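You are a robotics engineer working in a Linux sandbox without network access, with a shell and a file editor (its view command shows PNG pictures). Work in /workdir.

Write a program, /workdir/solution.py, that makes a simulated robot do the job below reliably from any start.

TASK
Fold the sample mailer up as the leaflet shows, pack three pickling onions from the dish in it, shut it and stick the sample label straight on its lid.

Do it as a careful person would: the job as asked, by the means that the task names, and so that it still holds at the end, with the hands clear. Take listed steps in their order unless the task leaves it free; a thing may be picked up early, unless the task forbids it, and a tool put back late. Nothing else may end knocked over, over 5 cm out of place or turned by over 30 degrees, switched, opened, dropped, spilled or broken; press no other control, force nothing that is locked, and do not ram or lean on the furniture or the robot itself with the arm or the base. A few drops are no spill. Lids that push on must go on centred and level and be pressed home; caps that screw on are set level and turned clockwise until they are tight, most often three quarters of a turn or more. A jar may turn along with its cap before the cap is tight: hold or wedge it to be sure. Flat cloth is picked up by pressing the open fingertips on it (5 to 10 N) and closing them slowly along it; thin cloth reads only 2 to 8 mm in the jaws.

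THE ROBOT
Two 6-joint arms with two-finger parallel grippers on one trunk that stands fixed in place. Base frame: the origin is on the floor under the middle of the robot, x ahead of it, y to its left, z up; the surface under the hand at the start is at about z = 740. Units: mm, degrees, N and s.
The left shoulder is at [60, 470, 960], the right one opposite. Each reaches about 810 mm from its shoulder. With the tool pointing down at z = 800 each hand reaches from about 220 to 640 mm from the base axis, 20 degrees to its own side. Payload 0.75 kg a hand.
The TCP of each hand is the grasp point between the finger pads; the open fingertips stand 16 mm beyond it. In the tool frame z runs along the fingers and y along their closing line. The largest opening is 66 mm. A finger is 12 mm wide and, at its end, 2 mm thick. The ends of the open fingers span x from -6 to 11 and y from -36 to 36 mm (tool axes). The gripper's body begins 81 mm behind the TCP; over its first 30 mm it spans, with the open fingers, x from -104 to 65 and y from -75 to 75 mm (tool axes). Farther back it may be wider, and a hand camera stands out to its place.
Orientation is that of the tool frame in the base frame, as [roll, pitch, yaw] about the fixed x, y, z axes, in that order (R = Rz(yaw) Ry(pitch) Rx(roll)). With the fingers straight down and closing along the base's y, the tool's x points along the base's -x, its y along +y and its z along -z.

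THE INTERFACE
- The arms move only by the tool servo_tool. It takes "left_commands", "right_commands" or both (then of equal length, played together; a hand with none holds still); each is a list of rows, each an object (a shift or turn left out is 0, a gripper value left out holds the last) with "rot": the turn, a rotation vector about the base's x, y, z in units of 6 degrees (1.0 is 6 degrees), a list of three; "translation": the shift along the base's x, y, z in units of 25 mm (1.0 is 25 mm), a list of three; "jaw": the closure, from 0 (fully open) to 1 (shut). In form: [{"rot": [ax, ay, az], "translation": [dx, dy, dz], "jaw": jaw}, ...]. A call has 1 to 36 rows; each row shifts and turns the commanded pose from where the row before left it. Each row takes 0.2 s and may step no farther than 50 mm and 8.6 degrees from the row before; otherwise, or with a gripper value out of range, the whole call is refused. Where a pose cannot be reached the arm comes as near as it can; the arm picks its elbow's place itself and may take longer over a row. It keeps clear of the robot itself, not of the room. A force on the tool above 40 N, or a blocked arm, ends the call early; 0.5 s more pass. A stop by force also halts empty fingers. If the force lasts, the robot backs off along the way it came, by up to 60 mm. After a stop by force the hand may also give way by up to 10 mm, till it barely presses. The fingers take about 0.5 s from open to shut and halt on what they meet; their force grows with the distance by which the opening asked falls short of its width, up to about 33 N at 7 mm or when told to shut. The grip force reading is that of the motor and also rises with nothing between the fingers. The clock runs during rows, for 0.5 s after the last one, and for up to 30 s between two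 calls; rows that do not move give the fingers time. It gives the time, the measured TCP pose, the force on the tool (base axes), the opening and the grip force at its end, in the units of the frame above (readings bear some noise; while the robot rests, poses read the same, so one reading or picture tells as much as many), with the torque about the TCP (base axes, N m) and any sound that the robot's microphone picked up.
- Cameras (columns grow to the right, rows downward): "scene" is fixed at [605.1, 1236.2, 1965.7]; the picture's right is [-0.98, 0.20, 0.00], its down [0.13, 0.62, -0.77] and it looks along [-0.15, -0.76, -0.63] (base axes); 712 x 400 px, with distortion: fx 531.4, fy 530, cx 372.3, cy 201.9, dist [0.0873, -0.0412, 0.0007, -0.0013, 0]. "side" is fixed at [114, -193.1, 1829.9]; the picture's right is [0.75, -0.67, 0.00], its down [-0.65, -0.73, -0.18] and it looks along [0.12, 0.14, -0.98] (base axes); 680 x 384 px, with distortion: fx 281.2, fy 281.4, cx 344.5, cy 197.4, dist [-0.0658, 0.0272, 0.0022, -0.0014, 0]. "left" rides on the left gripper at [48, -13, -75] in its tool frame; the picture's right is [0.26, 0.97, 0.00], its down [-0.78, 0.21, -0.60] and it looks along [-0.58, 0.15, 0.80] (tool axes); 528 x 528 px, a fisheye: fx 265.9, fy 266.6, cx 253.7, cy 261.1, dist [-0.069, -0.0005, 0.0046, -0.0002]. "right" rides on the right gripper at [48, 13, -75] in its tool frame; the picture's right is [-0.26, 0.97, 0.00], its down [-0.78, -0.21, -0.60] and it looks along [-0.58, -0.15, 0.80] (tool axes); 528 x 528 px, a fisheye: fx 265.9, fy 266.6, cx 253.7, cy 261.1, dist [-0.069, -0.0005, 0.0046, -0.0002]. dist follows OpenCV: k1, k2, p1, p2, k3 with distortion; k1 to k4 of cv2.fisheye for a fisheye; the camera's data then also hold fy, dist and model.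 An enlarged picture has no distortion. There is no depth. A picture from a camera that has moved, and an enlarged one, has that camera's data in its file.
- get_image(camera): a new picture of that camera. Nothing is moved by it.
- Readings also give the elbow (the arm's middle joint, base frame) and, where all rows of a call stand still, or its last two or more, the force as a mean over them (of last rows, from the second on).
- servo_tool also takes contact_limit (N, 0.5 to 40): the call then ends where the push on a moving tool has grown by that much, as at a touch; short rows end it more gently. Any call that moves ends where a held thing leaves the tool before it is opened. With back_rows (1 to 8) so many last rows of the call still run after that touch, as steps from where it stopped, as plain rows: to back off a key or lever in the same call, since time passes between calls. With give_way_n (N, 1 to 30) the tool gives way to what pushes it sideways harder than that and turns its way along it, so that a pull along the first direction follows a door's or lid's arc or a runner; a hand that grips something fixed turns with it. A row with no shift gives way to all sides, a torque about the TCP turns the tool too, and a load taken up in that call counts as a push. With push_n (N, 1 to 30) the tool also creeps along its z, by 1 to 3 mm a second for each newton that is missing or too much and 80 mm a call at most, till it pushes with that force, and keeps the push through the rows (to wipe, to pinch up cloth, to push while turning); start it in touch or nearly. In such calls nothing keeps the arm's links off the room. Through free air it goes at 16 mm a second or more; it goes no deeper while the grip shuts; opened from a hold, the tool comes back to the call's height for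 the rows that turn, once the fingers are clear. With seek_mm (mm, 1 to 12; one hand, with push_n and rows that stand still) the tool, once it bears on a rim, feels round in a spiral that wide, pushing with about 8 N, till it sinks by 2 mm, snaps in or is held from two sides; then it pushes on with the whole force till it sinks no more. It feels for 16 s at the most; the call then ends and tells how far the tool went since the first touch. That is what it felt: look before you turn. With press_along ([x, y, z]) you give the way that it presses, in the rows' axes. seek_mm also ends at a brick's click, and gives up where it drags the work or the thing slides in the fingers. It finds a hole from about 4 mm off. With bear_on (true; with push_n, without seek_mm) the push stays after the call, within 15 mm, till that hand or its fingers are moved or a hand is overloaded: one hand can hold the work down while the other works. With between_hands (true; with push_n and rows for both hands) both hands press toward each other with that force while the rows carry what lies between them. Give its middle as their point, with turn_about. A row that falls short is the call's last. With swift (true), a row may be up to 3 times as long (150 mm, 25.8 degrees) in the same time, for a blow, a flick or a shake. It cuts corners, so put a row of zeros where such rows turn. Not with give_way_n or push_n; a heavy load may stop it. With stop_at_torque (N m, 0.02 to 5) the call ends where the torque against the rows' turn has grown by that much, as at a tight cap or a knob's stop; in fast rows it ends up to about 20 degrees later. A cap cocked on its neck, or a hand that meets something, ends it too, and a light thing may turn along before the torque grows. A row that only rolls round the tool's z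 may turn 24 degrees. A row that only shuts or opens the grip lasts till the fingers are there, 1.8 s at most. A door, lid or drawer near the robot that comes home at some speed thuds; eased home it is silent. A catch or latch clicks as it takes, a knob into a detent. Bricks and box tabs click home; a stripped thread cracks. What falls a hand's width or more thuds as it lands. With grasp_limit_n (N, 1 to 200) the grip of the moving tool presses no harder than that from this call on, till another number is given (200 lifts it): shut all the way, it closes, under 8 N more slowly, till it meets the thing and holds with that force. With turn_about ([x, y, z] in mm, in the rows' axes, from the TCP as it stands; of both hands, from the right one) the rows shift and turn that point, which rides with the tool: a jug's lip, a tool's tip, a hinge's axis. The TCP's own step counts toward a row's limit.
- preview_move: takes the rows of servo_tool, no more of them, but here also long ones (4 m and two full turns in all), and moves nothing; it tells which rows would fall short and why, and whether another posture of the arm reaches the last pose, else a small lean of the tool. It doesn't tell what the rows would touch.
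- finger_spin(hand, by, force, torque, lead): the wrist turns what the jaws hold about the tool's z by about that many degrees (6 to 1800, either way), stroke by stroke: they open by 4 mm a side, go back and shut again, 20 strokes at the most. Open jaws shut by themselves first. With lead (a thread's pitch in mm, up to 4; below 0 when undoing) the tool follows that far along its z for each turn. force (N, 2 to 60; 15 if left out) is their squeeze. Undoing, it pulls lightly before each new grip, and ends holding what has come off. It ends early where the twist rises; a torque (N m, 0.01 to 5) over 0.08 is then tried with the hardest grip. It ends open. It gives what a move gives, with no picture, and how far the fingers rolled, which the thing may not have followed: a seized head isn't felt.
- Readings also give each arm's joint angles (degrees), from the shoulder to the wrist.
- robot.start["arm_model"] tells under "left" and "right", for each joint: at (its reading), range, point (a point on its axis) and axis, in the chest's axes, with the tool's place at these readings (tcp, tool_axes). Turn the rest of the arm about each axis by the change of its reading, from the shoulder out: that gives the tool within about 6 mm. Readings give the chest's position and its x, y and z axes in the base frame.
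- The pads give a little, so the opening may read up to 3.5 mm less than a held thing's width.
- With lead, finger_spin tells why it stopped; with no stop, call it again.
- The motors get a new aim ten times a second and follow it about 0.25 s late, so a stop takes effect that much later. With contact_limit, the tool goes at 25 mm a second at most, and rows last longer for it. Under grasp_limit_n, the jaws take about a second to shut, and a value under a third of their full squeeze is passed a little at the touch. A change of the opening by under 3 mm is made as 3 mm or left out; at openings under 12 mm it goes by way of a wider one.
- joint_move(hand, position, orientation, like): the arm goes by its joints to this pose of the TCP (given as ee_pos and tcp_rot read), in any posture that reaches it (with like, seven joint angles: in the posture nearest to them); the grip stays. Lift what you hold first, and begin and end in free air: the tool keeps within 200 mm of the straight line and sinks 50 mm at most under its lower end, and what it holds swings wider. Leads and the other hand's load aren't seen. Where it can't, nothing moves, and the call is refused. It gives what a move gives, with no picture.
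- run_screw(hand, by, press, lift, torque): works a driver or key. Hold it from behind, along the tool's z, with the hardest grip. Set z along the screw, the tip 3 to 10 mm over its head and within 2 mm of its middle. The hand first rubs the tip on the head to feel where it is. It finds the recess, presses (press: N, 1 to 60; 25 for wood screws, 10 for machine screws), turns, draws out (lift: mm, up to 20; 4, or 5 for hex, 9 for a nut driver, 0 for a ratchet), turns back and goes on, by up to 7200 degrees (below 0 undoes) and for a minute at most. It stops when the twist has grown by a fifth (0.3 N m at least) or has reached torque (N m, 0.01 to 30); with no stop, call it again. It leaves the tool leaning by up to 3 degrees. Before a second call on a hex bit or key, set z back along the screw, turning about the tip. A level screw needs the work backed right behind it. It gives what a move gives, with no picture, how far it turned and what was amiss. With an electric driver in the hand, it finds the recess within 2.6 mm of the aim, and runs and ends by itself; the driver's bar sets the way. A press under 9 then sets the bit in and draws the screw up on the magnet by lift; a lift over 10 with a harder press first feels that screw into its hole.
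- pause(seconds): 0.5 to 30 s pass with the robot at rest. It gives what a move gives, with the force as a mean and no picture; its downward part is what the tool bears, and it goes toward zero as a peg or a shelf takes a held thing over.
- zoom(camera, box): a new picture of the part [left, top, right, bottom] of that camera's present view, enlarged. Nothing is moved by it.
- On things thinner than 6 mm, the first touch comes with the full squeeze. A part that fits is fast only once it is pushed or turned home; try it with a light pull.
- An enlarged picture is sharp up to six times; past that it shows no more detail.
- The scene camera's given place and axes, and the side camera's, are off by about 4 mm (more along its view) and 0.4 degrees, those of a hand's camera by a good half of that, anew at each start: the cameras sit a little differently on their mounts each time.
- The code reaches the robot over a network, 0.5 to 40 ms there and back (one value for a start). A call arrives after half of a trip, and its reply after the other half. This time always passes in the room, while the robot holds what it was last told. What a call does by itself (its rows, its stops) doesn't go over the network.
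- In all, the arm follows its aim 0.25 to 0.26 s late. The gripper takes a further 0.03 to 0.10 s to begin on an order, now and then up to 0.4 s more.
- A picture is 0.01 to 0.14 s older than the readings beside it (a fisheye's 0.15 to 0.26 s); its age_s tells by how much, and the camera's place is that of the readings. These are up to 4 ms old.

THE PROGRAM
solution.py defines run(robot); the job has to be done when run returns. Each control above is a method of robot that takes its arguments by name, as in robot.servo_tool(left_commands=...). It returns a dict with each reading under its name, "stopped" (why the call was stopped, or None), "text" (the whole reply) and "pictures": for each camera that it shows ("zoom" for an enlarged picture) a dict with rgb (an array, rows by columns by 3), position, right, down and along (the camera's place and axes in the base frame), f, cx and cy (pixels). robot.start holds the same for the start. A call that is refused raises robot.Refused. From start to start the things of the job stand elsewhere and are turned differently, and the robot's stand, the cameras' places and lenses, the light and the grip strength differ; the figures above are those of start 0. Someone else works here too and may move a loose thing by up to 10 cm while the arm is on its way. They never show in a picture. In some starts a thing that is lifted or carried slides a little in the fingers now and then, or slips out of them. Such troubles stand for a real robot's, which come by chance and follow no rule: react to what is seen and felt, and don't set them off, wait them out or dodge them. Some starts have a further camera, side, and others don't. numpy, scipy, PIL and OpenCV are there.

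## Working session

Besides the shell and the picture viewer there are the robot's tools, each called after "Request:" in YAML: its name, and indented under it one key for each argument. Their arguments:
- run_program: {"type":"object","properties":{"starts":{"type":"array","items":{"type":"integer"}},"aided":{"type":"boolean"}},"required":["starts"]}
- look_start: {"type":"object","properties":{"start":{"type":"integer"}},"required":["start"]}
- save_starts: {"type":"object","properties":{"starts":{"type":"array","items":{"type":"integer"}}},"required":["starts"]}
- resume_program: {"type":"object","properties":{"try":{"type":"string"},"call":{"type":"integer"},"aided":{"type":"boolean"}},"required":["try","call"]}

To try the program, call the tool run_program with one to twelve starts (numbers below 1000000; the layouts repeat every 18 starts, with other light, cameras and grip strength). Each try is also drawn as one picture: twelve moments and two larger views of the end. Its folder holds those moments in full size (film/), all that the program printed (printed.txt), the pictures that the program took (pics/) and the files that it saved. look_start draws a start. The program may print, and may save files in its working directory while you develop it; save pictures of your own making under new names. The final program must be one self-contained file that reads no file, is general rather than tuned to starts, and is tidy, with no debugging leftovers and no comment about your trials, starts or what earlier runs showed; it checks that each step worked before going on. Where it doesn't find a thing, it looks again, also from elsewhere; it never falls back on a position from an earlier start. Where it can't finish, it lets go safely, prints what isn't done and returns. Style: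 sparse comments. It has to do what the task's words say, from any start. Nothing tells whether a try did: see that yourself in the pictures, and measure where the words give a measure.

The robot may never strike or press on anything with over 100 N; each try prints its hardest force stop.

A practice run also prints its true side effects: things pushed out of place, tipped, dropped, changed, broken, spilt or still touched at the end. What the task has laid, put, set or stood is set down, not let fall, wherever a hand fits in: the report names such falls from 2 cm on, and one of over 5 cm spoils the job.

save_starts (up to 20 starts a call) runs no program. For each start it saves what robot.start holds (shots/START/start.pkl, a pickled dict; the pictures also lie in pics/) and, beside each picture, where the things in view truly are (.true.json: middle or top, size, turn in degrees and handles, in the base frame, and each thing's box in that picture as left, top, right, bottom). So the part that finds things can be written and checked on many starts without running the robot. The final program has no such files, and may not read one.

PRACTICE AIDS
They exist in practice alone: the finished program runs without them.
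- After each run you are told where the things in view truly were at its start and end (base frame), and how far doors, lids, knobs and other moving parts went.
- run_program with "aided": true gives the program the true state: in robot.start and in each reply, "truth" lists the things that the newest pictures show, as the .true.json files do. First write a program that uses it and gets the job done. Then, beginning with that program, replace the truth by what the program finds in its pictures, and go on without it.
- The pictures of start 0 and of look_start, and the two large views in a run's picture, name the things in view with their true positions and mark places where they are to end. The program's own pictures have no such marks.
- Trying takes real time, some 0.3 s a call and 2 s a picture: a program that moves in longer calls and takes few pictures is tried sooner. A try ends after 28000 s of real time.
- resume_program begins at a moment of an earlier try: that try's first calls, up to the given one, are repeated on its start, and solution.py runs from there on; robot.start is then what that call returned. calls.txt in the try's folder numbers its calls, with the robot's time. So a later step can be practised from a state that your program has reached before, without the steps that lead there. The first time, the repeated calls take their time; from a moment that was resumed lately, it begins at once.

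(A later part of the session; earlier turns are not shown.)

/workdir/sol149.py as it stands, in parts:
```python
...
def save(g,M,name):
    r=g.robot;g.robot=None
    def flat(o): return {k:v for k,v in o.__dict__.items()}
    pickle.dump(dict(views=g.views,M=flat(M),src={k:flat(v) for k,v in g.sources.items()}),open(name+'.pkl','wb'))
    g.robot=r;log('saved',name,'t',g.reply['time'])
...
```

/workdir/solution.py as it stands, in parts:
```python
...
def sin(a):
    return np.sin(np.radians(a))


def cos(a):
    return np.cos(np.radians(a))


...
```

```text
truly, parts that move: sample mailer right outer wall turns from 90 (shut) to 0 (open) degrees: -0 at the start, -1.8 to 90.5 on the way, 89.6 at the end; sample mailer right wall top turns from 90 (shut) to 0 (open) degrees: 0 at the start, 0 to 98.9 on the way, 94 at the end; sample mailer right front ear turns from 90 (shut) to 0 (open) degrees: -0 at the start, -49.7 to 161.8 on the way, 89.5 at the end; sample mailer right inner wall turns from 90 (shut) to 0 (open) degrees: 0 at the start, -0.1 to 109.3 on the way, 85.3 at the end; sample mailer left lid wing turns from 90 (shut) to 0 (open) degrees: 0 at the start, 0 to 172 on the way, 102.4 at the end; sample mailer right back ear turns from 90 (shut) to 0 (open) degrees: 0 at the start, -42.2 to 160 on the way, 89.5 at the end; sample mailer left back ear turns from 90 (shut) to 0 (open) degrees: 0 at the start, -42.2 to 156.9 on the way, 89.5 at the end; sample mailer front wall turns from 90 (shut) to 0 (open) degrees: 0 at the start, 0 to 154.4 on the way, 89.2 at the end

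start 253: the program ran to its end; ended at 1346 s after 1059 calls; force stops 2, the hardest at 40 N; side effects: none; picture: runs/152_start253/film.png
truly, at the start (base frame, mm): sample mailer middle [336.0, -58.0, 741.0], turned -59.0 degrees; pickling onion middle [351.0, 286.0, 763.0], turned 78.0 degrees; sample mailer inside top [339.0, -56.0, 743.0], turned -59.0 degrees; pickling onion middle [499.0, 254.0, 764.0], turned 78.0 degrees; pickling onion middle [426.0, 275.0, 765.0], turned 78.0 degrees; sample label middle [302.0, -378.0, 815.0], turned -74.0 degrees; sample mailer left back ear middle [350.0, 90.0, 741.0], turned to 0.0 degrees (shut 90.0, open 0.0); sample mailer front wall middle [259.0, -103.0, 741.0], turned to 0.0 degrees (shut 90.0, open 0.0); sample mailer left inner wall middle [233.0, 116.0, 741.0], turned to 0.0 degrees (shut 90.0, open 0.0); sample mailer left wall top middle [251.0, 85.0, 741.0], turned to 0.0 degrees (shut 90.0, open 0.0); sample mailer left outer wall middle [269.0, 55.0, 741.0], turned to -0.0 degrees (shut 90.0, open 0.0); sample mailer left lid wing middle [431.0, 128.0, 741.0], turned to 0.0 degrees (shut 90.0, open 0.0); sample mailer left front ear middle [199.0, 0.0, 741.0], turned to -0.0 degrees (shut 90.0, open 0.0); dish middle [425.0, 270.0, 749.0], turned 78.0 degrees; sample mailer right front ear middle [322.0, -206.0, 741.0], turned to -0.0 degrees (shut 90.0, open 0.0); sample mailer back wall middle [412.0, -13.0, 741.0], turned to -0.0 degrees (shut 90.0, open 0.0)
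truly, at the end (base frame, mm): sample mailer middle [393.0, -31.0, 741.0], turned -82.0 degrees; pickling onion middle [406.0, 25.0, 763.0], turned -172.0 degrees; sample mailer inside top [397.0, -30.0, 743.0], turned -82.0 degrees; pickling onion middle [416.0, -83.0, 764.0], turned -170.0 degrees; pickling onion middle [380.0, -30.0, 762.0], turned 10.0 degrees; sample label middle [397.0, -50.0, 806.0], turned -82.0 degrees; sample mailer left wall top middle [380.0, 63.0, 807.0], turned to 89.8 degrees (shut 90.0, open 0.0); sample mailer right wall top middle [406.0, -125.0, 806.0], turned to 94.2 degrees (shut 90.0, open 0.0); sample mailer left outer wall middle [380.0, 67.0, 774.0], turned to 89.6 degrees (shut 90.0, open 0.0); label feeder middle [338.0, -368.0, 777.0], turned -74.0 degrees; sample mailer left inner wall middle [381.0, 60.0, 775.0], turned to 89.5 degrees (shut 90.0, open 0.0); sample mailer left lid wing middle [383.0, 50.0, 781.0], turned to 102.4 degrees (shut 90.0, open 0.0); sample mailer right outer wall middle [407.0, -129.0, 774.0], turned to 89.6 degrees (shut 90.0, open 0.0); dish middle [426.0, 279.0, 749.0], turned 77.0 degrees; sample mailer right inner wall middle [406.0, -122.0, 774.0], turned to 85.2 degrees (shut 90.0, open 0.0); sample mailer right lid wing middle [405.0, -112.0, 781.0], turned to 102.9 degrees (shut 90.0, open 0.0)
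truly, parts that move: sample mailer left back ear turns from 90 (shut) to 0 (open) degrees: 0 at the start, -44.4 to 161.9 on the way, 89.5 at the end; sample mailer front wall turns from 90 (shut) to 0 (open) degrees: 0 at the start, 0 to 154.2 on the way, 89.2 at the end; sample mailer left inner wall turns from 90 (shut) to 0 (open) degrees: 0 at the start, 0 to 109.6 on the way, 89.5 at the end; sample mailer left wall top turns from 90 (shut) to 0 (open) degrees: 0 at the start, -0.8 to 99.4 on the way, 89.8 at the end; sample mailer left outer wall turns from 90 (shut) to 0 (open) degrees: -0 at the start, -0.1 to 90.4 on the way, 89.6 at the end; sample mailer left lid wing turns from 90 (shut) to 0 (open) degrees: 0 at the start, 0 to 172 on the way, 102.4 at the end; sample mailer left front ear turns from 90 (shut) to 0 (open) degrees: -0 at the start, -55.5 to 163 on the way, 89.5 at the end; sample mailer right front ear turns from 90 (shut) to 0 (open) degrees: -0 at the start, -49.6 to 165.6 on the way, 89.5 at the end

start 254: the program ran to its end; ended at 1456 s after 1165 calls; force stops 2, the hardest at 40 N; side effects: none; picture: runs/152_start254/film.png
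truly, at the start (base frame, mm): sample mailer middle [288.0, 27.0, 741.0], turned -80.0 degrees; pickling onion middle [399.0, 262.0, 763.0], turned -157.0 degrees; sample mailer inside top [292.0, 28.0, 743.0], turned -80.0 degrees; pickling onion middle [341.0, 402.0, 764.0], turned -157.0 degrees; pickling onion middle [365.0, 330.0, 765.0], turned -157.0 degrees; sample label middle [335.0, -395.0, 815.0], turned -107.0 degrees; dish middle [370.0, 332.0, 749.0], turned -157.0 degrees; sample mailer left lid wing middle [442.0, 167.0, 741.0], turned to 0.0 degrees (shut 90.0, open 0.0); sample mailer left back ear middle [353.0, 160.0, 741.0], turned to 0.0 degrees (shut 90.0, open 0.0); sample mailer right outer wall middle [310.0, -102.0, 741.0], turned to -0.0 degrees (shut 90.0, open 0.0); sample mailer left inner wall middle [252.0, 226.0, 741.0], turned to 0.0 degrees (shut 90.0, open 0.0); sample mailer front wall middle [200.0, 11.0, 741.0], turned to 0.0 degrees (shut 90.0, open 0.0); sample mailer back wall middle [375.0, 42.0, 741.0], turned to -0.0 degrees (shut 90.0, open 0.0); sample mailer left wall top middle [259.0, 191.0, 741.0], turned to 0.0 degrees (shut 90.0, open 0.0); sample mailer right front ear middle [222.0, -107.0, 741.0], turned to -0.0 degrees (shut 90.0, open 0.0); sample mailer right back ear middle [395.0, -76.0, 741.0], turned to 0.0 degrees (shut 90.0, open 0.0)
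truly, at the end (base frame, mm): sample mailer middle [400.0, -25.0, 741.0], turned -82.0 degrees; pickling onion middle [409.0, 28.0, 762.0], turned 9.0 degrees; sample mailer inside top [404.0, -25.0, 743.0], turned -82.0 degrees; pickling onion middle [432.0, -73.0, 764.0], turned 8.0 degrees; pickling onion middle [384.0, -27.0, 763.0], turned 9.0 degrees; sample label middle [397.0, -45.0, 806.0], turned -82.0 degrees; sample mailer left wall top middle [387.0, 69.0, 806.0], turned to 90.8 degrees (shut 90.0, open 0.0); sample mailer right wall top middle [414.0, -119.0, 806.0], turned to 94.0 degrees (shut 90.0, open 0.0); sample mailer left outer wall middle [386.0, 72.0, 774.0], turned to 89.6 degrees (shut 90.0, open 0.0); sample mailer left inner wall middle [387.0, 65.0, 774.0], turned to 88.6 degrees (shut 90.0, open 0.0); sample mailer left lid wing middle [390.0, 56.0, 781.0], turned to 102.4 degrees (shut 90.0, open 0.0); sample mailer right outer wall middle [414.0, -123.0, 774.0], turned to 89.6 degrees (shut 90.0, open 0.0); sample mailer right inner wall middle [413.0, -116.0, 774.0], turned to 85.3 degrees (shut 90.0, open 0.0); sample mailer right lid wing middle [413.0, -106.0, 781.0], turned to 103.1 degrees (shut 90.0, open 0.0); label feeder middle [371.0, -406.0, 777.0], turned -107.0 degrees; dish middle [371.0, 334.0, 749.0], turned -156.0 degrees
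truly, parts that move: sample mailer left lid wing turns from 90 (shut) to 0 (open) degrees: 0 at the start, 0 to 172 on the way, 102.4 at the end; sample mailer left back ear turns from 90 (shut) to 0 (open) degrees: 0 at the start, -44 to 163 on the way, 89.5 at the end; sample mailer right outer wall turns from 90 (shut) to 0 (open) degrees: -0 at the start, -0.7 to 90.5 on the way, 89.6 at the end; sample mailer left inner wall turns from 90 (shut) to 0 (open) degrees: 0 at the start, -0.4 to 109.4 on the way, 88.6 at the end; sample mailer front wall turns from 90 (shut) to 0 (open) degrees: 0 at the start, 0 to 155.1 on the way, 89.2 at the end; sample mailer back wall turns from 90 (shut) to 0 (open) degrees: -0 at the start, -0 to 104.4 on the way, 91.2 at the end; sample mailer left wall top turns from 90 (shut) to 0 (open) degrees: 0 at the start, -0.8 to 99.6 on the way, 90.8 at the end; sample mailer right front ear turns from 90 (shut) to 0 (open) degrees: -0 at the start, -51.9 to 160.1 on the way, 89.5 at the end

start 255: the program ran to its end; ended at 1373 s after 1082 calls; force stops 3, the hardest at 40 N; side effects: none; picture: runs/152_start255/film.png
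truly, at the start (base frame, mm): sample mailer middle [292.0, -5.0, 741.0], turned -128.0 degrees; pickling onion middle [365.0, 387.0, 763.0], turned 42.0 degrees; sample mailer inside top [295.0, -7.0, 743.0], turned -128.0 degrees; pickling onion middle [420.0, 334.0, 765.0], turned 42.0 degrees; pickling onion middle [467.0, 274.0, 764.0], turned 42.0 degrees; sample label middle [290.0, -420.0, 815.0], turned -82.0 degrees; dish middle [416.0, 330.0, 749.0], turned 42.0 degrees; sample mailer back wall middle [363.0, -59.0, 741.0], turned to -0.0 degrees (shut 90.0, open 0.0); sample mailer right back ear middle [288.0, -153.0, 741.0], turned to 0.0 degrees (shut 90.0, open 0.0); sample mailer lid middle [432.0, -113.0, 741.0], turned to -0.0 degrees (shut 90.0, open 0.0); sample mailer right lid wing middle [364.0, -201.0, 741.0], turned to 0.0 degrees (shut 90.0, open 0.0); sample mailer right outer wall middle [212.0, -108.0, 741.0], turned to -0.0 degrees (shut 90.0, open 0.0); sample mailer left back ear middle [435.0, 36.0, 741.0], turned to 0.0 degrees (shut 90.0, open 0.0); sample mailer right wall top middle [190.0, -136.0, 741.0], turned to 0.0 degrees (shut 90.0, open 0.0); sample mailer left lid wing middle [500.0, -26.0, 741.0], turned to 0.0 degrees (shut 90.0, open 0.0); sample mailer tuck flap middle [498.0, -164.0, 741.0], turned to -0.0 degrees (shut 90.0, open 0.0)
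truly, at the end (base frame, mm): sample mailer middle [388.0, -18.0, 741.0], turned -87.0 degrees; pickling onion middle [404.0, 35.0, 763.0], turned -178.0 degrees; sample mailer inside top [392.0, -18.0, 743.0], turned -87.0 degrees; pickling onion middle [404.0, -74.0, 764.0], turned -177.0 degrees; sample label middle [390.0, -35.0, 806.0], turned -87.0 degrees; sample mailer left wall top middle [383.0, 77.0, 806.0], turned to 92.2 degrees (shut 90.0, open 0.0); sample mailer right wall top middle [393.0, -113.0, 806.0], turned to 90.5 degrees (shut 90.0, open 0.0); sample mailer left outer wall middle [383.0, 80.0, 774.0], turned to 89.6 degrees (shut 90.0, open 0.0); sample mailer right outer wall middle [393.0, -117.0, 774.0], turned to 89.6 degrees (shut 90.0, open 0.0); sample mailer left inner wall middle [383.0, 73.0, 774.0], turned to 87.2 degrees (shut 90.0, open 0.0); sample mailer right inner wall middle [393.0, -110.0, 774.0], turned to 88.9 degrees (shut 90.0, open 0.0); sample mailer left lid wing middle [385.0, 63.0, 781.0], turned to 102.3 degrees (shut 90.0, open 0.0); sample mailer right lid wing middle [394.0, -101.0, 781.0], turned to 100.7 degrees (shut 90.0, open 0.0); dish middle [416.0, 330.0, 749.0], turned 42.0 degrees; label feeder middle [327.0, -414.0, 777.0], turned -82.0 degrees; sample mailer lid middle [388.0, -18.0, 804.0], turned to 91.2 degrees (shut 90.0, open 0.0)
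truly, parts that move: sample mailer back wall turns from 90 (shut) to 0 (open) degrees: -0 at the start, -0 to 104.5 on the way, 91.2 at the end; sample mailer right back ear turns from 90 (shut) to 0 (open) degrees: 0 at the start, -56.3 to 164 on the way, 89.5 at the end; sample mailer lid turns from 90 (shut) to 0 (open) degrees: -0 at the start, -7.2 to 91.5 on the way, 91.2 at the end; sample mailer right lid wing turns from 90 (shut) to 0 (open) degrees: 0 at the start, -9.1 to 172 on the way, 100.7 at the end; sample mailer right outer wall turns from 90 (shut) to 0 (open) degrees: -0 at the start, -1.5 to 90.5 on the way, 89.6 at the end; sample mailer left back ear turns from 90 (shut) to 0 (open) degrees: 0 at the start, -56.3 to 163 on the way, 89.5 at the end; sample mailer right wall top turns from 90 (shut) to 0 (open) degrees: 0 at the start, 0 to 98.9 on the way, 90.5 at the end; sample mailer left lid wing turns from 90 (shut) to 0 (open) degrees: 0 at the start, -0.4 to 172 on the way, 102.3 at the end

start 256: the program ran to its end; ended at 1317 s after 1024 calls; force stops 0; side effects: none; picture: runs/152_start256/film.png
truly, at the start (base frame, mm): sample mailer middle [253.0, -23.0, 741.0], turned -101.0 degrees; pickling onion middle [357.0, 408.0, 764.0], turned 164.0 degrees; sample mailer inside top [257.0, -23.0, 743.0], turned -101.0 degrees; pickling onion middle [313.0, 262.0, 763.0], turned 164.0 degrees; pickling onion middle [330.0, 337.0, 765.0], turned 164.0 degrees; sample label middle [316.0, -431.0, 815.0], turned -84.0 degrees; dish middle [335.0, 335.0, 749.0], turned 164.0 degrees; sample mailer back wall middle [341.0, -39.0, 741.0], turned to -0.0 degrees (shut 90.0, open 0.0); sample mailer left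 back ear middle [361.0, 79.0, 741.0], turned to 0.0 degrees (shut 90.0, open 0.0); sample mailer front wall middle [166.0, -6.0, 741.0], turned to 0.0 degrees (shut 90.0, open 0.0); sample mailer right back ear middle [317.0, -157.0, 741.0], turned to 0.0 degrees (shut 90.0, open 0.0); sample mailer left outer wall middle [277.0, 106.0, 741.0], turned to -0.0 degrees (shut 90.0, open 0.0); sample mailer lid middle [427.0, -55.0, 741.0], turned to -0.0 degrees (shut 90.0, open 0.0); sample mailer right outer wall middle [229.0, -151.0, 741.0], turned to -0.0 degrees (shut 90.0, open 0.0); sample mailer left wall top middle [284.0, 141.0, 741.0], turned to 0.0 degrees (shut 90.0, open 0.0); sample mailer left front ear middle [189.0, 111.0, 741.0], turned to -0.0 degrees (shut 90.0, open 0.0)
truly, at the end (base frame, mm): sample mailer middle [399.0, -22.0, 741.0], turned -80.0 degrees; pickling onion middle [406.0, 31.0, 762.0], turned 12.0 degrees; sample mailer inside top [403.0, -22.0, 743.0], turned -80.0 degrees; pickling onion middle [433.0, -69.0, 764.0], turned 12.0 degrees; pickling onion middle [384.0, -25.0, 763.0], turned 11.0 degrees; sample label middle [403.0, -41.0, 806.0], turned -80.0 degrees; sample mailer left wall top middle [382.0, 72.0, 806.0], turned to 91.6 degrees (shut 90.0, open 0.0); sample mailer right wall top middle [415.0, -116.0, 806.0], turned to 91.5 degrees (shut 90.0, open 0.0); sample mailer left outer wall middle [381.0, 75.0, 774.0], turned to 89.6 degrees (shut 90.0, open 0.0); sample mailer right outer wall middle [416.0, -119.0, 774.0], turned to 89.6 degrees (shut 90.0, open 0.0); sample mailer left inner wall middle [383.0, 68.0, 774.0], turned to 87.7 degrees (shut 90.0, open 0.0); sample mailer left lid wing middle [385.0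, 59.0, 781.0], turned to 102.4 degrees (shut 90.0, open 0.0); sample mailer right inner wall middle [415.0, -112.0, 774.0], turned to 87.8 degrees (shut 90.0, open 0.0); sample mailer right lid wing middle [414.0, -102.0, 781.0], turned to 103.1 degrees (shut 90.0, open 0.0); dish middle [335.0, 335.0, 749.0], turned 164.0 degrees; label feeder middle [354.0, -428.0, 777.0], turned -84.0 degrees
truly, parts that move: sample mailer back wall turns from 90 (shut) to 0 (open) degrees: -0 at the start, -0 to 104.6 on the way, 91.2 at the end; sample mailer left back ear turns from 90 (shut) to 0 (open) degrees: 0 at the start, -58.5 to 158.8 on the way, 89.5 at the end; sample mailer front wall turns from 90 (shut) to 0 (open) degrees: 0 at the start, 0 to 154.8 on the way, 89.2 at the end; sample mailer right back ear turns from 90 (shut) to 0 (open) degrees: 0 at the start, -58.5 to 161.9 on the way, 89.5 at the end; sample mailer left outer wall turns from 90 (shut) to 0 (open) degrees: -0 at the start, -0.1 to 90.4 on the way, 89.6 at the end; sample mailer lid turns from 90 (shut) to 0 (open) degrees: -0 at the start, -9.4 to 91.5 on the way, 91.1 at the end; sample mailer right outer wall turns from 90 (shut) to 0 (open) degrees: -0 at the start, -3 to 90.5 on the way, 89.6 at the end; sample mailer left wall top turns from 90 (shut) to 0 (open) degrees: 0 at the start, -0.7 to 99.4 on the way, 91.6 at the end

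start 257: the program ran to its end; ended at 1311 s after 1026 calls; force stops 1, the hardest at 40 N; side effects: none; picture: runs/152_start257/film.png
truly, at the start (base frame, mm): sample mailer middle [247.0, 21.0, 741.0], turned -97.0 degrees; pickling onion middle [288.0, 322.0, 764.0], turned -112.0 degrees; sample mailer inside top [251.0, 21.0, 743.0], turned -97.0 degrees; pickling onion middle [428.0, 264.0, 763.0], turned -112.0 degrees; pickling onion middle [356.0, 289.0, 765.0], turned -112.0 degrees; sample label middle [278.0, -434.0, 815.0], turned -52.0 degrees; sample mailer right back ear middle [319.0, -109.0, 741.0], turned to 0.0 degrees (shut 90.0, open 0.0); sample mailer right lid wing middle [408.0, -111.0, 741.0], turned to 0.0 degrees (shut 90.0, open 0.0); sample mailer back wall middle [336.0, 10.0, 741.0], turned to -0.0 degrees (shut 90.0, open 0.0); sample mailer right outer wall middle [230.0, -108.0, 741.0], turned to -0.0 degrees (shut 90.0, open 0.0); sample mailer lid middle [422.0, -1.0, 741.0], turned to -0.0 degrees (shut 90.0, open 0.0); sample mailer right wall top middle [226.0, -144.0, 741.0], turned to 0.0 degrees (shut 90.0, open 0.0); sample mailer right inner wall middle [221.0, -179.0, 741.0], turned to 0.0 degrees (shut 90.0, open 0.0); sample mailer tuck flap middle [505.0, -12.0, 741.0], turned to -0.0 degrees (shut 90.0, open 0.0); sample mailer right front ear middle [145.0, -86.0, 741.0], turned to -0.0 degrees (shut 90.0, open 0.0); sample mailer left wall top middle [268.0, 187.0, 741.0], turned to 0.0 degrees (shut 90.0, open 0.0)
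truly, at the end (base frame, mm): sample mailer middle [390.0, -26.0, 741.0], turned -84.0 degrees; pickling onion middle [401.0, 33.0, 762.0], turned -173.0 degrees; sample mailer inside top [394.0, -25.0, 743.0], turned -84.0 degrees; pickling onion middle [410.0, -78.0, 764.0], turned -174.0 degrees; pickling onion middle [375.0, -25.0, 763.0], turned -174.0 degrees; sample label middle [392.0, -46.0, 806.0], turned -85.0 degrees; sample mailer left wall top middle [380.0, 69.0, 807.0], turned to 88.7 degrees (shut 90.0, open 0.0); sample mailer right wall top middle [400.0, -121.0, 806.0], turned to 92.9 degrees (shut 90.0, open 0.0); sample mailer left outer wall middle [380.0, 72.0, 774.0], turned to 89.6 degrees (shut 90.0, open 0.0); sample mailer right outer wall middle [400.0, -124.0, 774.0], turned to 89.6 degrees (shut 90.0, open 0.0); sample mailer left inner wall middle [380.0, 65.0, 775.0], turned to 90.7 degrees (shut 90.0, open 0.0); sample mailer left lid wing middle [382.0, 57.0, 780.0], turned to 99.3 degrees (shut 90.0, open 0.0); sample mailer right inner wall middle [400.0, -117.0, 774.0], turned to 86.5 degrees (shut 90.0, open 0.0); sample mailer right lid wing middle [400.0, -107.0, 781.0], turned to 103.1 degrees (shut 90.0, open 0.0); sample mailer left front ear middle [348.0, 65.0, 773.0], turned to 89.5 degrees (shut 90.0, open 0.0); dish middle [358.0, 294.0, 749.0], turned -112.0 degrees
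truly, parts that move: sample mailer right back ear turns from 90 (shut) to 0 (open) degrees: 0 at the start, -62.9 to 162 on the way, 89.5 at the end; sample mailer right lid wing turns from 90 (shut) to 0 (open) degrees: 0 at the start, -9.8 to 172 on the way, 103.1 at the end; sample mailer back wall turns from 90 (shut) to 0 (open) degrees: -0 at the start, -0 to 102.8 on the way, 91.2 at the end; sample mailer right outer wall turns from 90 (shut) to 0 (open) degrees: -0 at the start, -0.1 to 90.5 on the way, 89.6 at the end; sample mailer lid turns from 90 (shut) to 0 (open) degrees: -0 at the start, -2 to 91.5 on the way, 91.2 at the end; sample mailer right wall top turns from 90 (shut) to 0 (open) degrees: 0 at the start, 0 to 99.1 on the way, 92.9 at the end; sample mailer right inner wall turns from 90 (shut) to 0 (open) degrees: 0 at the start, 0 to 108.1 on the way, 86.5 at the end; sample mailer tuck flap turns from 90 (shut) to 0 (open) degrees: -0 at the start, -0 to 137.7 on the way, 88.4 at the end

start 258: the program ran to its end; ended at 1298 s after 1024 calls; force stops 0; side effects: none; picture: runs/152_start258/film.png
truly, at the start (base frame, mm): sample mailer middle [257.0, -26.0, 741.0], turned -119.0 degrees; pickling onion middle [319.0, 399.0, 763.0], turned -16.0 degrees; sample mailer inside top [261.0, -28.0, 743.0], turned -119.0 degrees; pickling onion middle [303.0, 324.0, 765.0], turned -16.0 degrees; pickling onion middle [277.0, 253.0, 764.0], turned -16.0 degrees; sample label middle [310.0, -417.0, 815.0], turned -89.0 degrees; sample mailer left inner wall middle [355.0, 150.0, 741.0], turned to 0.0 degrees (shut 90.0, open 0.0); dish middle [298.0, 326.0, 749.0], turned -16.0 degrees; sample mailer left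 wall top middle [338.0, 120.0, 741.0], turned to 0.0 degrees (shut 90.0, open 0.0); sample mailer left outer wall middle [321.0, 88.0, 741.0], turned to -0.0 degrees (shut 90.0, open 0.0); sample mailer left front ear middle [239.0, 121.0, 741.0], turned to -0.0 degrees (shut 90.0, open 0.0); sample mailer left back ear middle [392.0, 36.0, 741.0], turned to 0.0 degrees (shut 90.0, open 0.0); sample mailer back wall middle [335.0, -70.0, 741.0], turned to -0.0 degrees (shut 90.0, open 0.0); sample mailer front wall middle [180.0, 17.0, 741.0], turned to 0.0 degrees (shut 90.0, open 0.0); sample mailer right back ear middle [276.0, -174.0, 741.0], turned to 0.0 degrees (shut 90.0, open 0.0); sample mailer right outer wall middle [194.0, -141.0, 741.0], turned to -0.0 degrees (shut 90.0, open 0.0)
truly, at the end (base frame, mm): sample mailer middle [388.0, -32.0, 741.0], turned -82.0 degrees; pickling onion middle [397.0, 24.0, 763.0], turned -173.0 degrees; sample mailer inside top [392.0, -32.0, 743.0], turned -82.0 degrees; pickling onion middle [416.0, -83.0, 764.0], turned -171.0 degrees; pickling onion middle [376.0, -34.0, 762.0], turned -172.0 degrees; sample label middle [391.0, -52.0, 806.0], turned -82.0 degrees; sample mailer right wall top middle [401.0, -127.0, 806.0], turned to 92.9 degrees (shut 90.0, open 0.0); sample mailer left wall top middle [376.0, 62.0, 806.0], turned to 92.5 degrees (shut 90.0, open 0.0); sample mailer right outer wall middle [402.0, -130.0, 774.0], turned to 89.6 degrees (shut 90.0, open 0.0); sample mailer left outer wall middle [375.0, 65.0, 774.0], turned to 89.6 degrees (shut 90.0, open 0.0); sample mailer right front ear middle [370.0, -131.0, 773.0], turned to 89.5 degrees (shut 90.0, open 0.0); sample mailer right inner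 wall middle [401.0, -123.0, 774.0], turned to 86.5 degrees (shut 90.0, open 0.0); sample mailer left inner wall middle [376.0, 58.0, 774.0], turned to 86.9 degrees (shut 90.0, open 0.0); sample mailer right lid wing middle [400.0, -113.0, 781.0], turned to 103.1 degrees (shut 90.0, open 0.0); sample mailer left lid wing middle [379.0, 49.0, 781.0], turned to 102.3 degrees (shut 90.0, open 0.0); label feeder middle [348.0, -416.0, 777.0], turned -89.0 degrees
truly, parts that move: sample mailer left inner wall turns from 90 (shut) to 0 (open) degrees: 0 at the start, 0 to 109.6 on the way, 86.9 at the end; sample mailer left wall top turns from 90 (shut) to 0 (open) degrees: 0 at the start, -0.7 to 98.6 on the way, 92.5 at the end; sample mailer left outer wall turns from 90 (shut) to 0 (open) degrees: -0 at the start, -0 to 90.4 on the way, 89.6 at the end; sample mailer left front ear turns from 90 (shut) to 0 (open) degrees: -0 at the start, -51.3 to 165.4 on the way, 89.5 at the end; sample mailer left back ear turns from 90 (shut) to 0 (open) degrees: 0 at the start, -39.4 to 158.9 on the way, 89.5 at the end; sample mailer back wall turns from 90 (shut) to 0 (open) degrees: -0 at the start, -0 to 103.9 on the way, 91.2 at the end; sample mailer front wall turns from 90 (shut) to 0 (open) degrees: 0 at the start, 0 to 153.1 on the way, 89.2 at the end; sample mailer right back ear turns from 90 (shut) to 0 (open) degrees: 0 at the start, -39.4 to 160.2 on the way, 89.5 at the end

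start 259: the program ran to its end; ended at 1352 s after 1055 calls; force stops 0; side effects: none; picture: runs/152_start259/film.png
truly, at the start (base frame, mm): sample mailer middle [338.0, -23.0, 741.0], turned -60.0 degrees; pickling onion middle [272.0, 278.0, 764.0], turned -90.0 degrees; sample mailer inside top [341.0, -21.0, 743.0], turned -60.0 degrees; pickling onion middle [348.0, 272.0, 765.0], turned -90.0 degrees; pickling onion middle [424.0, 277.0, 763.0], turned -90.0 degrees; sample label middle [338.0, -425.0, 815.0], turned -69.0 degrees; sample mailer right front ear middle [322.0, -170.0, 741.0], turned to -0.0 degrees (shut 90.0, open 0.0); sample mailer right outer wall middle [403.0, -136.0, 741.0], turned to -0.0 degrees (shut 90.0, open 0.0); sample mailer front wall middle [261.0, -67.0, 741.0], turned to 0.0 degrees (shut 90.0, open 0.0); sample mailer right wall top middle [421.0, -167.0, 741.0], turned to 0.0 degrees (shut 90.0, open 0.0); sample mailer right inner wall middle [439.0, -198.0, 741.0], turned to 0.0 degrees (shut 90.0, open 0.0); sample mailer right back ear middle [473.0, -83.0, 741.0], turned to 0.0 degrees (shut 90.0, open 0.0); sample mailer back wall middle [415.0, 22.0, 741.0], turned to -0.0 degrees (shut 90.0, open 0.0); sample mailer left back ear middle [353.0, 125.0, 741.0], turned to 0.0 degrees (shut 90.0, open 0.0); sample mailer left wall top middle [254.0, 122.0, 741.0], turned to 0.0 degrees (shut 90.0, open 0.0); sample mailer left inner wall middle [236.0, 152.0, 741.0], turned to 0.0 degrees (shut 90.0, open 0.0)
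truly, at the end (base frame, mm): sample mailer middle [384.0, -26.0, 741.0], turned -82.0 degrees; pickling onion middle [399.0, 34.0, 764.0], turned -179.0 degrees; sample mailer inside top [388.0, -25.0, 743.0], turned -82.0 degrees; pickling onion middle [410.0, -78.0, 762.0], turned 12.0 degrees; pickling onion middle [372.0, -26.0, 763.0], turned -174.0 degrees; sample label middle [391.0, -44.0, 806.0], turned -82.0 degrees; sample mailer left wall top middle [371.0, 69.0, 807.0], turned to 89.3 degrees (shut 90.0, open 0.0); sample mailer right wall top middle [398.0, -120.0, 807.0], turned to 89.9 degrees (shut 90.0, open 0.0); sample mailer left outer wall middle [371.0, 72.0, 774.0], turned to 89.6 degrees (shut 90.0, open 0.0); sample mailer left inner wall middle [372.0, 65.0, 775.0], turned to 90.1 degrees (shut 90.0, open 0.0); sample mailer right outer wall middle [398.0, -123.0, 774.0], turned to 89.6 degrees (shut 90.0, open 0.0); sample mailer left lid wing middle [374.0, 56.0, 781.0], turned to 101.7 degrees (shut 90.0, open 0.0); dish middle [348.0, 277.0, 749.0], turned -90.0 degrees; sample mailer right inner wall middle [397.0, -116.0, 775.0], turned to 89.5 degrees (shut 90.0, open 0.0); sample mailer right lid wing middle [397.0, -107.0, 781.0], turned to 101.8 degrees (shut 90.0, open 0.0); label feeder middle [374.0, -411.0, 777.0], turned -69.0 degrees
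truly, parts that move: sample mailer right front ear turns from 90 (shut) to 0 (open) degrees: -0 at the start, -53.1 to 164.9 on the way, 89.5 at the end; sample mailer right outer wall turns from 90 (shut) to 0 (open) degrees: -0 at the start, -0.1 to 90.4 on the way, 89.6 at the end; sample mailer front wall turns from 90 (shut) to 0 (open) degrees: 0 at the start, 0 to 155.5 on the way, 89.2 at the end; sample mailer right wall top turns from 90 (shut) to 0 (open) degrees: 0 at the start, 0 to 99.3 on the way, 89.9 at the end; sample mailer right inner wall turns from 90 (shut) to 0 (open) degrees: 0 at the start, -1.6 to 109.4 on the way, 89.5 at the end; sample mailer right back ear turns from 90 (shut) to 0 (open) degrees: 0 at the start, -44.3 to 157.6 on the way, 89.5 at the end; sample mailer back wall turns from 90 (shut) to 0 (open) degrees: -0 at the start, -0 to 104 on the way, 91.2 at the end; sample mailer left back ear turns from 90 (shut) to 0 (open) degrees: 0 at the start, -44.3 to 161.2 on the way, 89.5 at the end

start 260: the program ran to its end; ended at 1390 s after 1077 calls; force stops 3, the hardest at 40 N; side effects: none; picture: runs/152_start260/film.png
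truly, at the start (base frame, mm): sample mailer middle [237.0, 3.0, 741.0], turned -97.0 degrees; pickling onion middle [363.0, 276.0, 764.0], turned -81.0 degrees; sample mailer inside top [241.0, 2.0, 743.0], turned -97.0 degrees; pickling onion middle [512.0, 300.0, 763.0], turned -81.0 degrees; pickling onion middle [438.0, 283.0, 765.0], turned -81.0 degrees; sample label middle [301.0, -395.0, 815.0], turned -112.0 degrees; sample mailer back wall middle [326.0, -9.0, 741.0], turned to -0.0 degrees (shut 90.0, open 0.0); sample mailer left inner wall middle [264.0, 203.0, 741.0], turned to 0.0 degrees (shut 90.0, open 0.0); dish middle [437.0, 288.0, 749.0], turned -81.0 degrees; sample mailer left back ear middle [340.0, 110.0, 741.0], turned to 0.0 degrees (shut 90.0, open 0.0); sample mailer right back ear middle [309.0, -128.0, 741.0], turned to 0.0 degrees (shut 90.0, open 0.0); sample mailer left wall top middle [259.0, 168.0, 741.0], turned to 0.0 degrees (shut 90.0, open 0.0); sample mailer right outer wall middle [220.0, -127.0, 741.0], turned to -0.0 degrees (shut 90.0, open 0.0); sample mailer lid middle [412.0, -20.0, 741.0], turned to -0.0 degrees (shut 90.0, open 0.0); sample mailer left outer wall middle [254.0, 133.0, 741.0], turned to -0.0 degrees (shut 90.0, open 0.0); sample mailer left lid wing middle [427.0, 90.0, 741.0], turned to 0.0 degrees (shut 90.0, open 0.0)
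truly, at the end (base frame, mm): sample mailer middle [394.0, -29.0, 741.0], turned -83.0 degrees; pickling onion middle [408.0, 28.0, 763.0], turned 8.0 degrees; sample mailer inside top [397.0, -28.0, 743.0], turned -83.0 degrees; pickling onion middle [417.0, -79.0, 764.0], turned -172.0 degrees; pickling onion middle [381.0, -31.0, 762.0], turned -172.0 degrees; sample label middle [390.0, -49.0, 806.0], turned -83.0 degrees; sample mailer left wall top middle [381.0, 65.0, 806.0], turned to 92.5 degrees (shut 90.0, open 0.0); sample mailer right wall top middle [406.0, -123.0, 806.0], turned to 93.5 degrees (shut 90.0, open 0.0); sample mailer left outer wall middle [381.0, 69.0, 774.0], turned to 89.6 degrees (shut 90.0, open 0.0); sample mailer left inner wall middle [382.0, 62.0, 774.0], turned to 86.8 degrees (shut 90.0, open 0.0); sample mailer left lid wing middle [384.0, 52.0, 781.0], turned to 102.5 degrees (shut 90.0, open 0.0); sample mailer right outer wall middle [406.0, -127.0, 774.0], turned to 89.6 degrees (shut 90.0, open 0.0); sample mailer right inner wall middle [405.0, -120.0, 774.0], turned to 85.9 degrees (shut 90.0, open 0.0); dish middle [447.0, 287.0, 749.0], turned -78.0 degrees; sample mailer right lid wing middle [405.0, -110.0, 781.0], turned to 103.1 degrees (shut 90.0, open 0.0); label feeder middle [336.0, -409.0, 777.0], turned -112.0 degrees
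truly, parts that move: sample mailer back wall turns from 90 (shut) to 0 (open) degrees: -0 at the start, -0 to 104.5 on the way, 91.2 at the end; sample mailer left inner wall turns from 90 (shut) to 0 (open) degrees: 0 at the start, -0.1 to 106.3 on the way, 86.8 at the end; sample mailer left back ear turns from 90 (shut) to 0 (open) degrees: 0 at the start, -66.4 to 160.6 on the way, 89.5 at the end; sample mailer right back ear turns from 90 (shut) to 0 (open) degrees: 0 at the start, -66.4 to 163.3 on the way, 89.5 at the end; sample mailer left wall top turns from 90 (shut) to 0 (open) degrees: 0 at the start, -0.8 to 97.9 on the way, 92.5 at the end; sample mailer right outer wall turns from 90 (shut) to 0 (open) degrees: -0 at the start, -0.9 to 90.4 on the way, 89.6 at the end; sample mailer lid turns from 90 (shut) to 0 (open) degrees: -0 at the start, -13.9 to 91.5 on the way, 91.2 at the end; sample mailer left outer wall turns from 90 (shut) to 0 (open) degrees: -0 at the start, -0.1 to 90.4 on the way, 89.6 at the end

start 261: the program ran to its end; ended at 1371 s after 1069 calls; force stops 1, the hardest at 40 N; side effects: none; picture: runs/152_start261/film.png
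truly, at the start (base frame, mm): sample mailer middle [274.0, -52.0, 741.0], turned -61.0 degrees; pickling onion middle [382.0, 271.0, 765.0], turned -108.0 degrees; sample mailer inside top [277.0, -50.0, 743.0], turned -61.0 degrees; pickling onion middle [312.0, 300.0, 764.0], turned -108.0 degrees; pickling onion middle [456.0, 251.0, 763.0], turned -108.0 degrees; sample label middle [395.0, -406.0, 815.0], turned -113.0 degrees; sample mailer right outer wall middle [337.0, -166.0, 741.0], turned to -0.0 degrees (shut 90.0, open 0.0); sample mailer right back ear middle [409.0, -114.0, 741.0], turned to 0.0 degrees (shut 90.0, open 0.0); dish middle [384.0, 275.0, 749.0], turned -108.0 degrees; sample mailer left lid wing middle [374.0, 131.0, 741.0], turned to 0.0 degrees (shut 90.0, open 0.0); sample mailer back wall middle [352.0, -8.0, 741.0], turned to -0.0 degrees (shut 90.0, open 0.0); sample mailer right wall top middle [355.0, -198.0, 741.0], turned to 0.0 degrees (shut 90.0, open 0.0); sample mailer right front ear middle [255.0, -199.0, 741.0], turned to -0.0 degrees (shut 90.0, open 0.0); sample mailer right inner wall middle [372.0, -228.0, 741.0], turned to 0.0 degrees (shut 90.0, open 0.0); sample mailer front wall middle [196.0, -95.0, 741.0], turned to 0.0 degrees (shut 90.0, open 0.0); sample mailer left back ear middle [292.0, 96.0, 741.0], turned to 0.0 degrees (shut 90.0, open 0.0)
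truly, at the end (base frame, mm): sample mailer middle [383.0, -27.0, 741.0], turned -86.0 degrees; pickling onion middle [400.0, 28.0, 762.0], turned 6.0 degrees; sample mailer inside top [387.0, -27.0, 743.0], turned -86.0 degrees; pickling onion middle [402.0, -77.0, 764.0], turned -178.0 degrees; pickling onion middle [352.0, -32.0, 762.0], turned 160.0 degrees; sample label middle [384.0, -45.0, 806.0], turned -86.0 degrees; sample mailer left wall top middle [377.0, 68.0, 806.0], turned to 92.6 degrees (shut 90.0, open 0.0); sample mailer right wall top middle [389.0, -122.0, 807.0], turned to 90.0 degrees (shut 90.0, open 0.0); sample mailer left outer wall middle [377.0, 71.0, 774.0], turned to 89.6 degrees (shut 90.0, open 0.0); sample mailer left inner wall middle [377.0, 64.0, 774.0], turned to 86.8 degrees (shut 90.0, open 0.0); dish middle [384.0, 275.0, 749.0], turned -108.0 degrees; sample mailer left lid wing middle [379.0, 55.0, 781.0], turned to 102.5 degrees (shut 90.0, open 0.0); sample mailer right outer wall middle [389.0, -125.0, 774.0], turned to 89.6 degrees (shut 90.0, open 0.0); sample mailer right inner wall middle [389.0, -118.0, 775.0], turned to 89.4 degrees (shut 90.0, open 0.0); sample mailer right front ear middle [357.0, -124.0, 773.0], turned to 89.5 degrees (shut 90.0, open 0.0); sample mailer right lid wing middle [389.0, -108.0, 781.0], turned to 103.1 degrees (shut 90.0, open 0.0)
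truly, parts that move: sample mailer right outer wall turns from 90 (shut) to 0 (open) degrees: -0 at the start, -0.7 to 90.4 on the way, 89.6 at the end; sample mailer right back ear turns from 90 (shut) to 0 (open) degrees: 0 at the start, -44.6 to 157.2 on the way, 89.5 at the end; sample mailer left lid wing turns from 90 (shut) to 0 (open) degrees: 0 at the start, -0.5 to 172 on the way, 102.5 at the end; sample mailer back wall turns from 90 (shut) to 0 (open) degrees: -0 at the start, -0 to 103.6 on the way, 91.2 at the end; sample mailer right wall top turns from 90 (shut) to 0 (open) degrees: 0 at the start, 0 to 99.5 on the way, 90 at the end; sample mailer right front ear turns from 90 (shut) to 0 (open) degrees: -0 at the start, -47.4 to 159.6 on the way, 89.5 at the end; sample mailer right inner wall turns from 90 (shut) to 0 (open) degrees: 0 at the start, -0.1 to 102.5 on the way, 89.4 at the end; sample mailer front wall turns from 90 (shut) to 0 (open) degrees: 0 at the start, 0 to 153.8 on the way, 89.2 at the end
```

```bash
cd /workdir && for d in runs/152_start*; do echo "== $d"; cat $d/printed.txt | head -10; done; cat m150.py; cmp final.py solution.py && echo same; ls runs/152_start261/film
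```

```text
== runs/152_start244
== runs/152_start247
== runs/152_start252
== runs/152_start253
== runs/152_start254
== runs/152_start255
== runs/152_start256
== runs/152_start257
== runs/152_start258
== runs/152_start259
== runs/152_start260
== runs/152_start261
import numpy as np
D={228:(390,-22,-84,384,-41,-84),229:(385,-29,-86,381,-49,-86),230:(395,-28,-79,400,-47,-80),231:(399,-26,-82,399,-45,-82),232:(391,-35,-83,382,-53,-83),233:(384,-33,-84,380,-53,-83),234:(397,-21,-82,393,-41,-82),235:(394,-29,-83,389,-49,-84),236:(400,-25,-84,398,-43,-84),237:(396,-25,-80,395,-45,-80),238:(385,-32,-84,381,-52,-84),239:(395,-32,-84,392,-51,-84)}
V=[]
for k,(x,y,a,lx,ly,la) in D.items():
    c,s=np.cos(np.radians(a)),np.sin(np.radians(a)); dx,dy=lx-x,ly-y
    V.append(-s*dx+c*dy); print(k,'u %.1f v %.1f turn %d'%(c*dx+s*dy,V[-1],la-a))
print(np.mean(V),np.std(V))
same
00_0s.png
01_45s.png
02_88s.png
03_145s.png
04_228s.png
05_352s.png
06_541s.png
07_671s.png
08_834s.png
09_986s.png
10_1158s.png
11_1371s.png
```

```bash
cd /workdir && cat > m152.py <<'E'
import numpy as np
D={244:(398,-27,-80,401,-47,-80),247:(383,-27,-83,380,-46,-83),252:(393,-31,-82,394,-48,-82),253:(393,-31,-82,397,-50,-82),254:(400,-25,-82,397,-45,-82),255:(388,-18,-87,390,-35,-87),256:(399,-22,-80,403,-41,-80),257:(390,-26,-84,392,-46,-85),258:(388,-32,-82,391,-52,-82),259:(384,-26,-82,391,-44,-82),260:(394,-29,-83,390,-49,-83),261:(383,-27,-86,384,-45,-86)}
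for k,(x,y,a,lx,ly,la) in D.items():
    c,s=np.cos(np.radians(a)),np.sin(np.radians(a)); dx,dy=lx-x,ly-y
    print(k,'u %.1f v %.1f turn %d'%(c*dx+s*dy,-s*dx+c*dy,la-a))
E
python3 m152.py
python3 - <<'E'
from PIL import Image
import glob
im=Image.open('/workdir/runs/152_start255/film.png'); print(im.size)
for f in sorted(glob.glob('/workdir/runs/152_start255/film/*'))[-1:]:
    print(f, Image.open(f).size)
E
ls runs/152_start255/pics | tail -12; grep -n "open(\|imwrite\|np.load\|pickle\|truth" solution.py | head
```

```text
244 u 20.2 v -0.5 turn 0
247 u 18.5 v -5.3 turn 0
252 u 17.0 v -1.4 turn 0
253 u 19.4 v 1.3 turn 0
254 u 19.4 v -5.8 turn 0
255 u 17.1 v 1.1 turn 0
256 u 19.4 v 0.6 turn 0
257 u 20.1 v -0.1 turn -1
258 u 20.2 v 0.2 turn 0
259 u 18.8 v 4.4 turn 0
260 u 19.4 v -6.4 turn 0
261 u 18.0 v -0.3 turn 0
(1280, 1000)
/workdir/runs/152_start255/film/11_1373s.png (640, 400)
988_zoom.json
988_zoom.png
989_zoom.json
989_zoom.png
990_left.json
990_left.png
991_right.json
991_right.png
998_zoom.json
998_zoom.png
999_zoom.json
999_zoom.png
```

View /workdir/runs/152_start255/film.png

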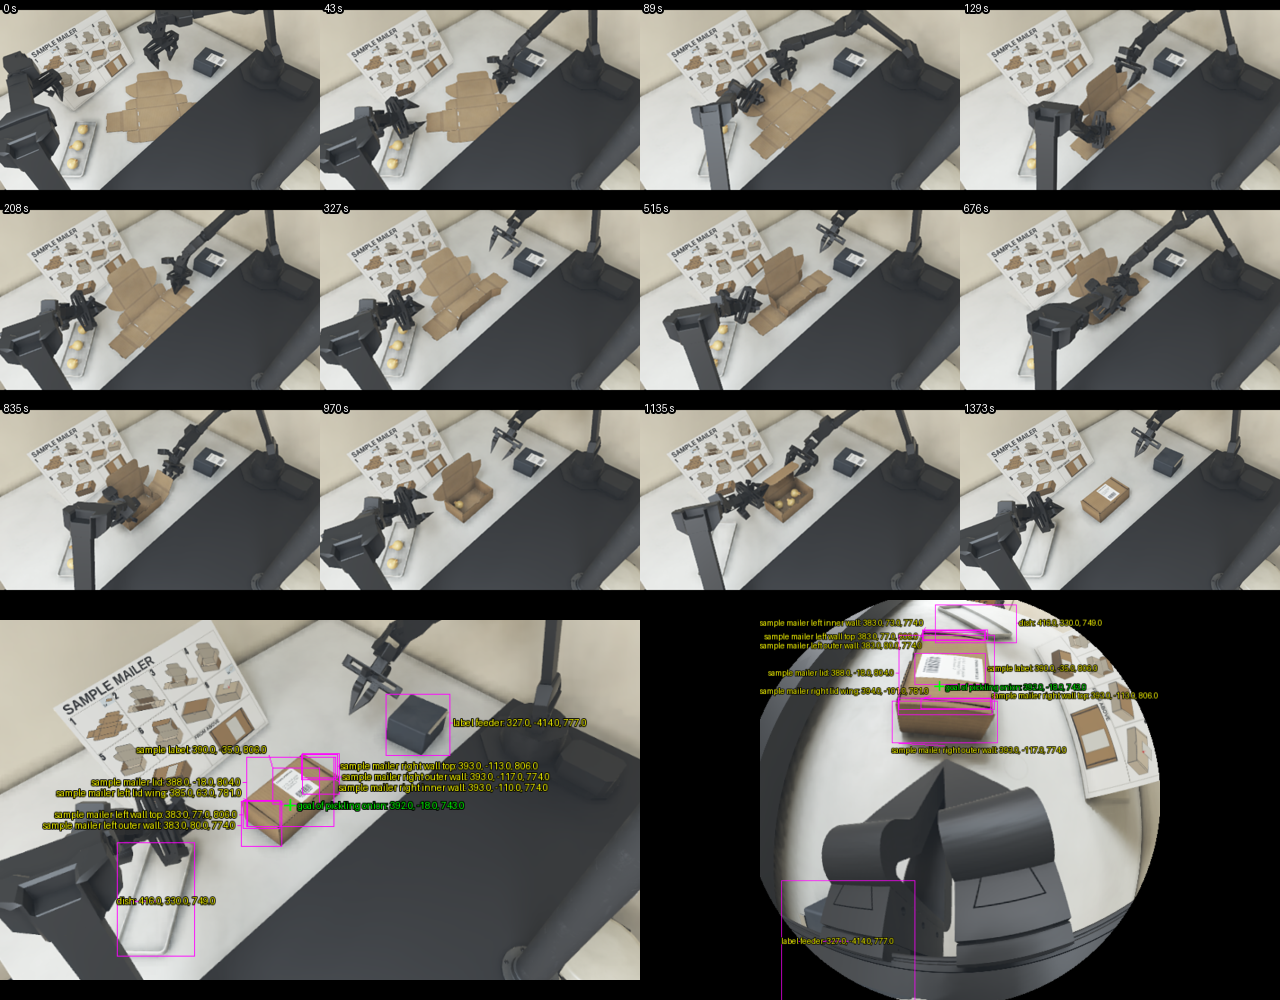

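```bash
cd /workdir && python3 - <<'E'
from PIL import Image, ImageDraw
import glob
ds=sorted(glob.glob('runs/152_start*'))
W,H=480,300
for name,idx in (('end',-1),('mid',-2)):
    M=Image.new('RGB',(W*4,H*3))
    for i,d in enumerate(ds):
        f=sorted(glob.glob(d+'/film/*'))[idx]
        im=Image.open(f).convert('RGB').crop((80,70,480,380)).resize((W,H+72)).crop((0,36,W,H+36))
        ImageDraw.Draw(im).text((4,4),d[-3:]+' '+f.split('_')[-1],fill=(255,0,0))
        M.paste(im,(i%4*W,i//4*H))
    M.save(f'm152_{name}.png')
E
for d in runs/152_start*; do echo "$d: $(grep -ci 'left the tool\|slip\|thud' $d/calls.txt)"; done; head -3 runs/152_start252/calls.txt | cut -c1-250
```

```text
runs/152_start244: 0
runs/152_start247: 0
runs/152_start252: 0
runs/152_start253: 0
runs/152_start254: 0
runs/152_start255: 0
runs/152_start256: 0
runs/152_start257: 0
runs/152_start258: 0
runs/152_start259: 0
runs/152_start260: 0
runs/152_start261: 0
1 2.8 s servo_tool
2 2.8 s get_image
3 2.9 s get_image
```

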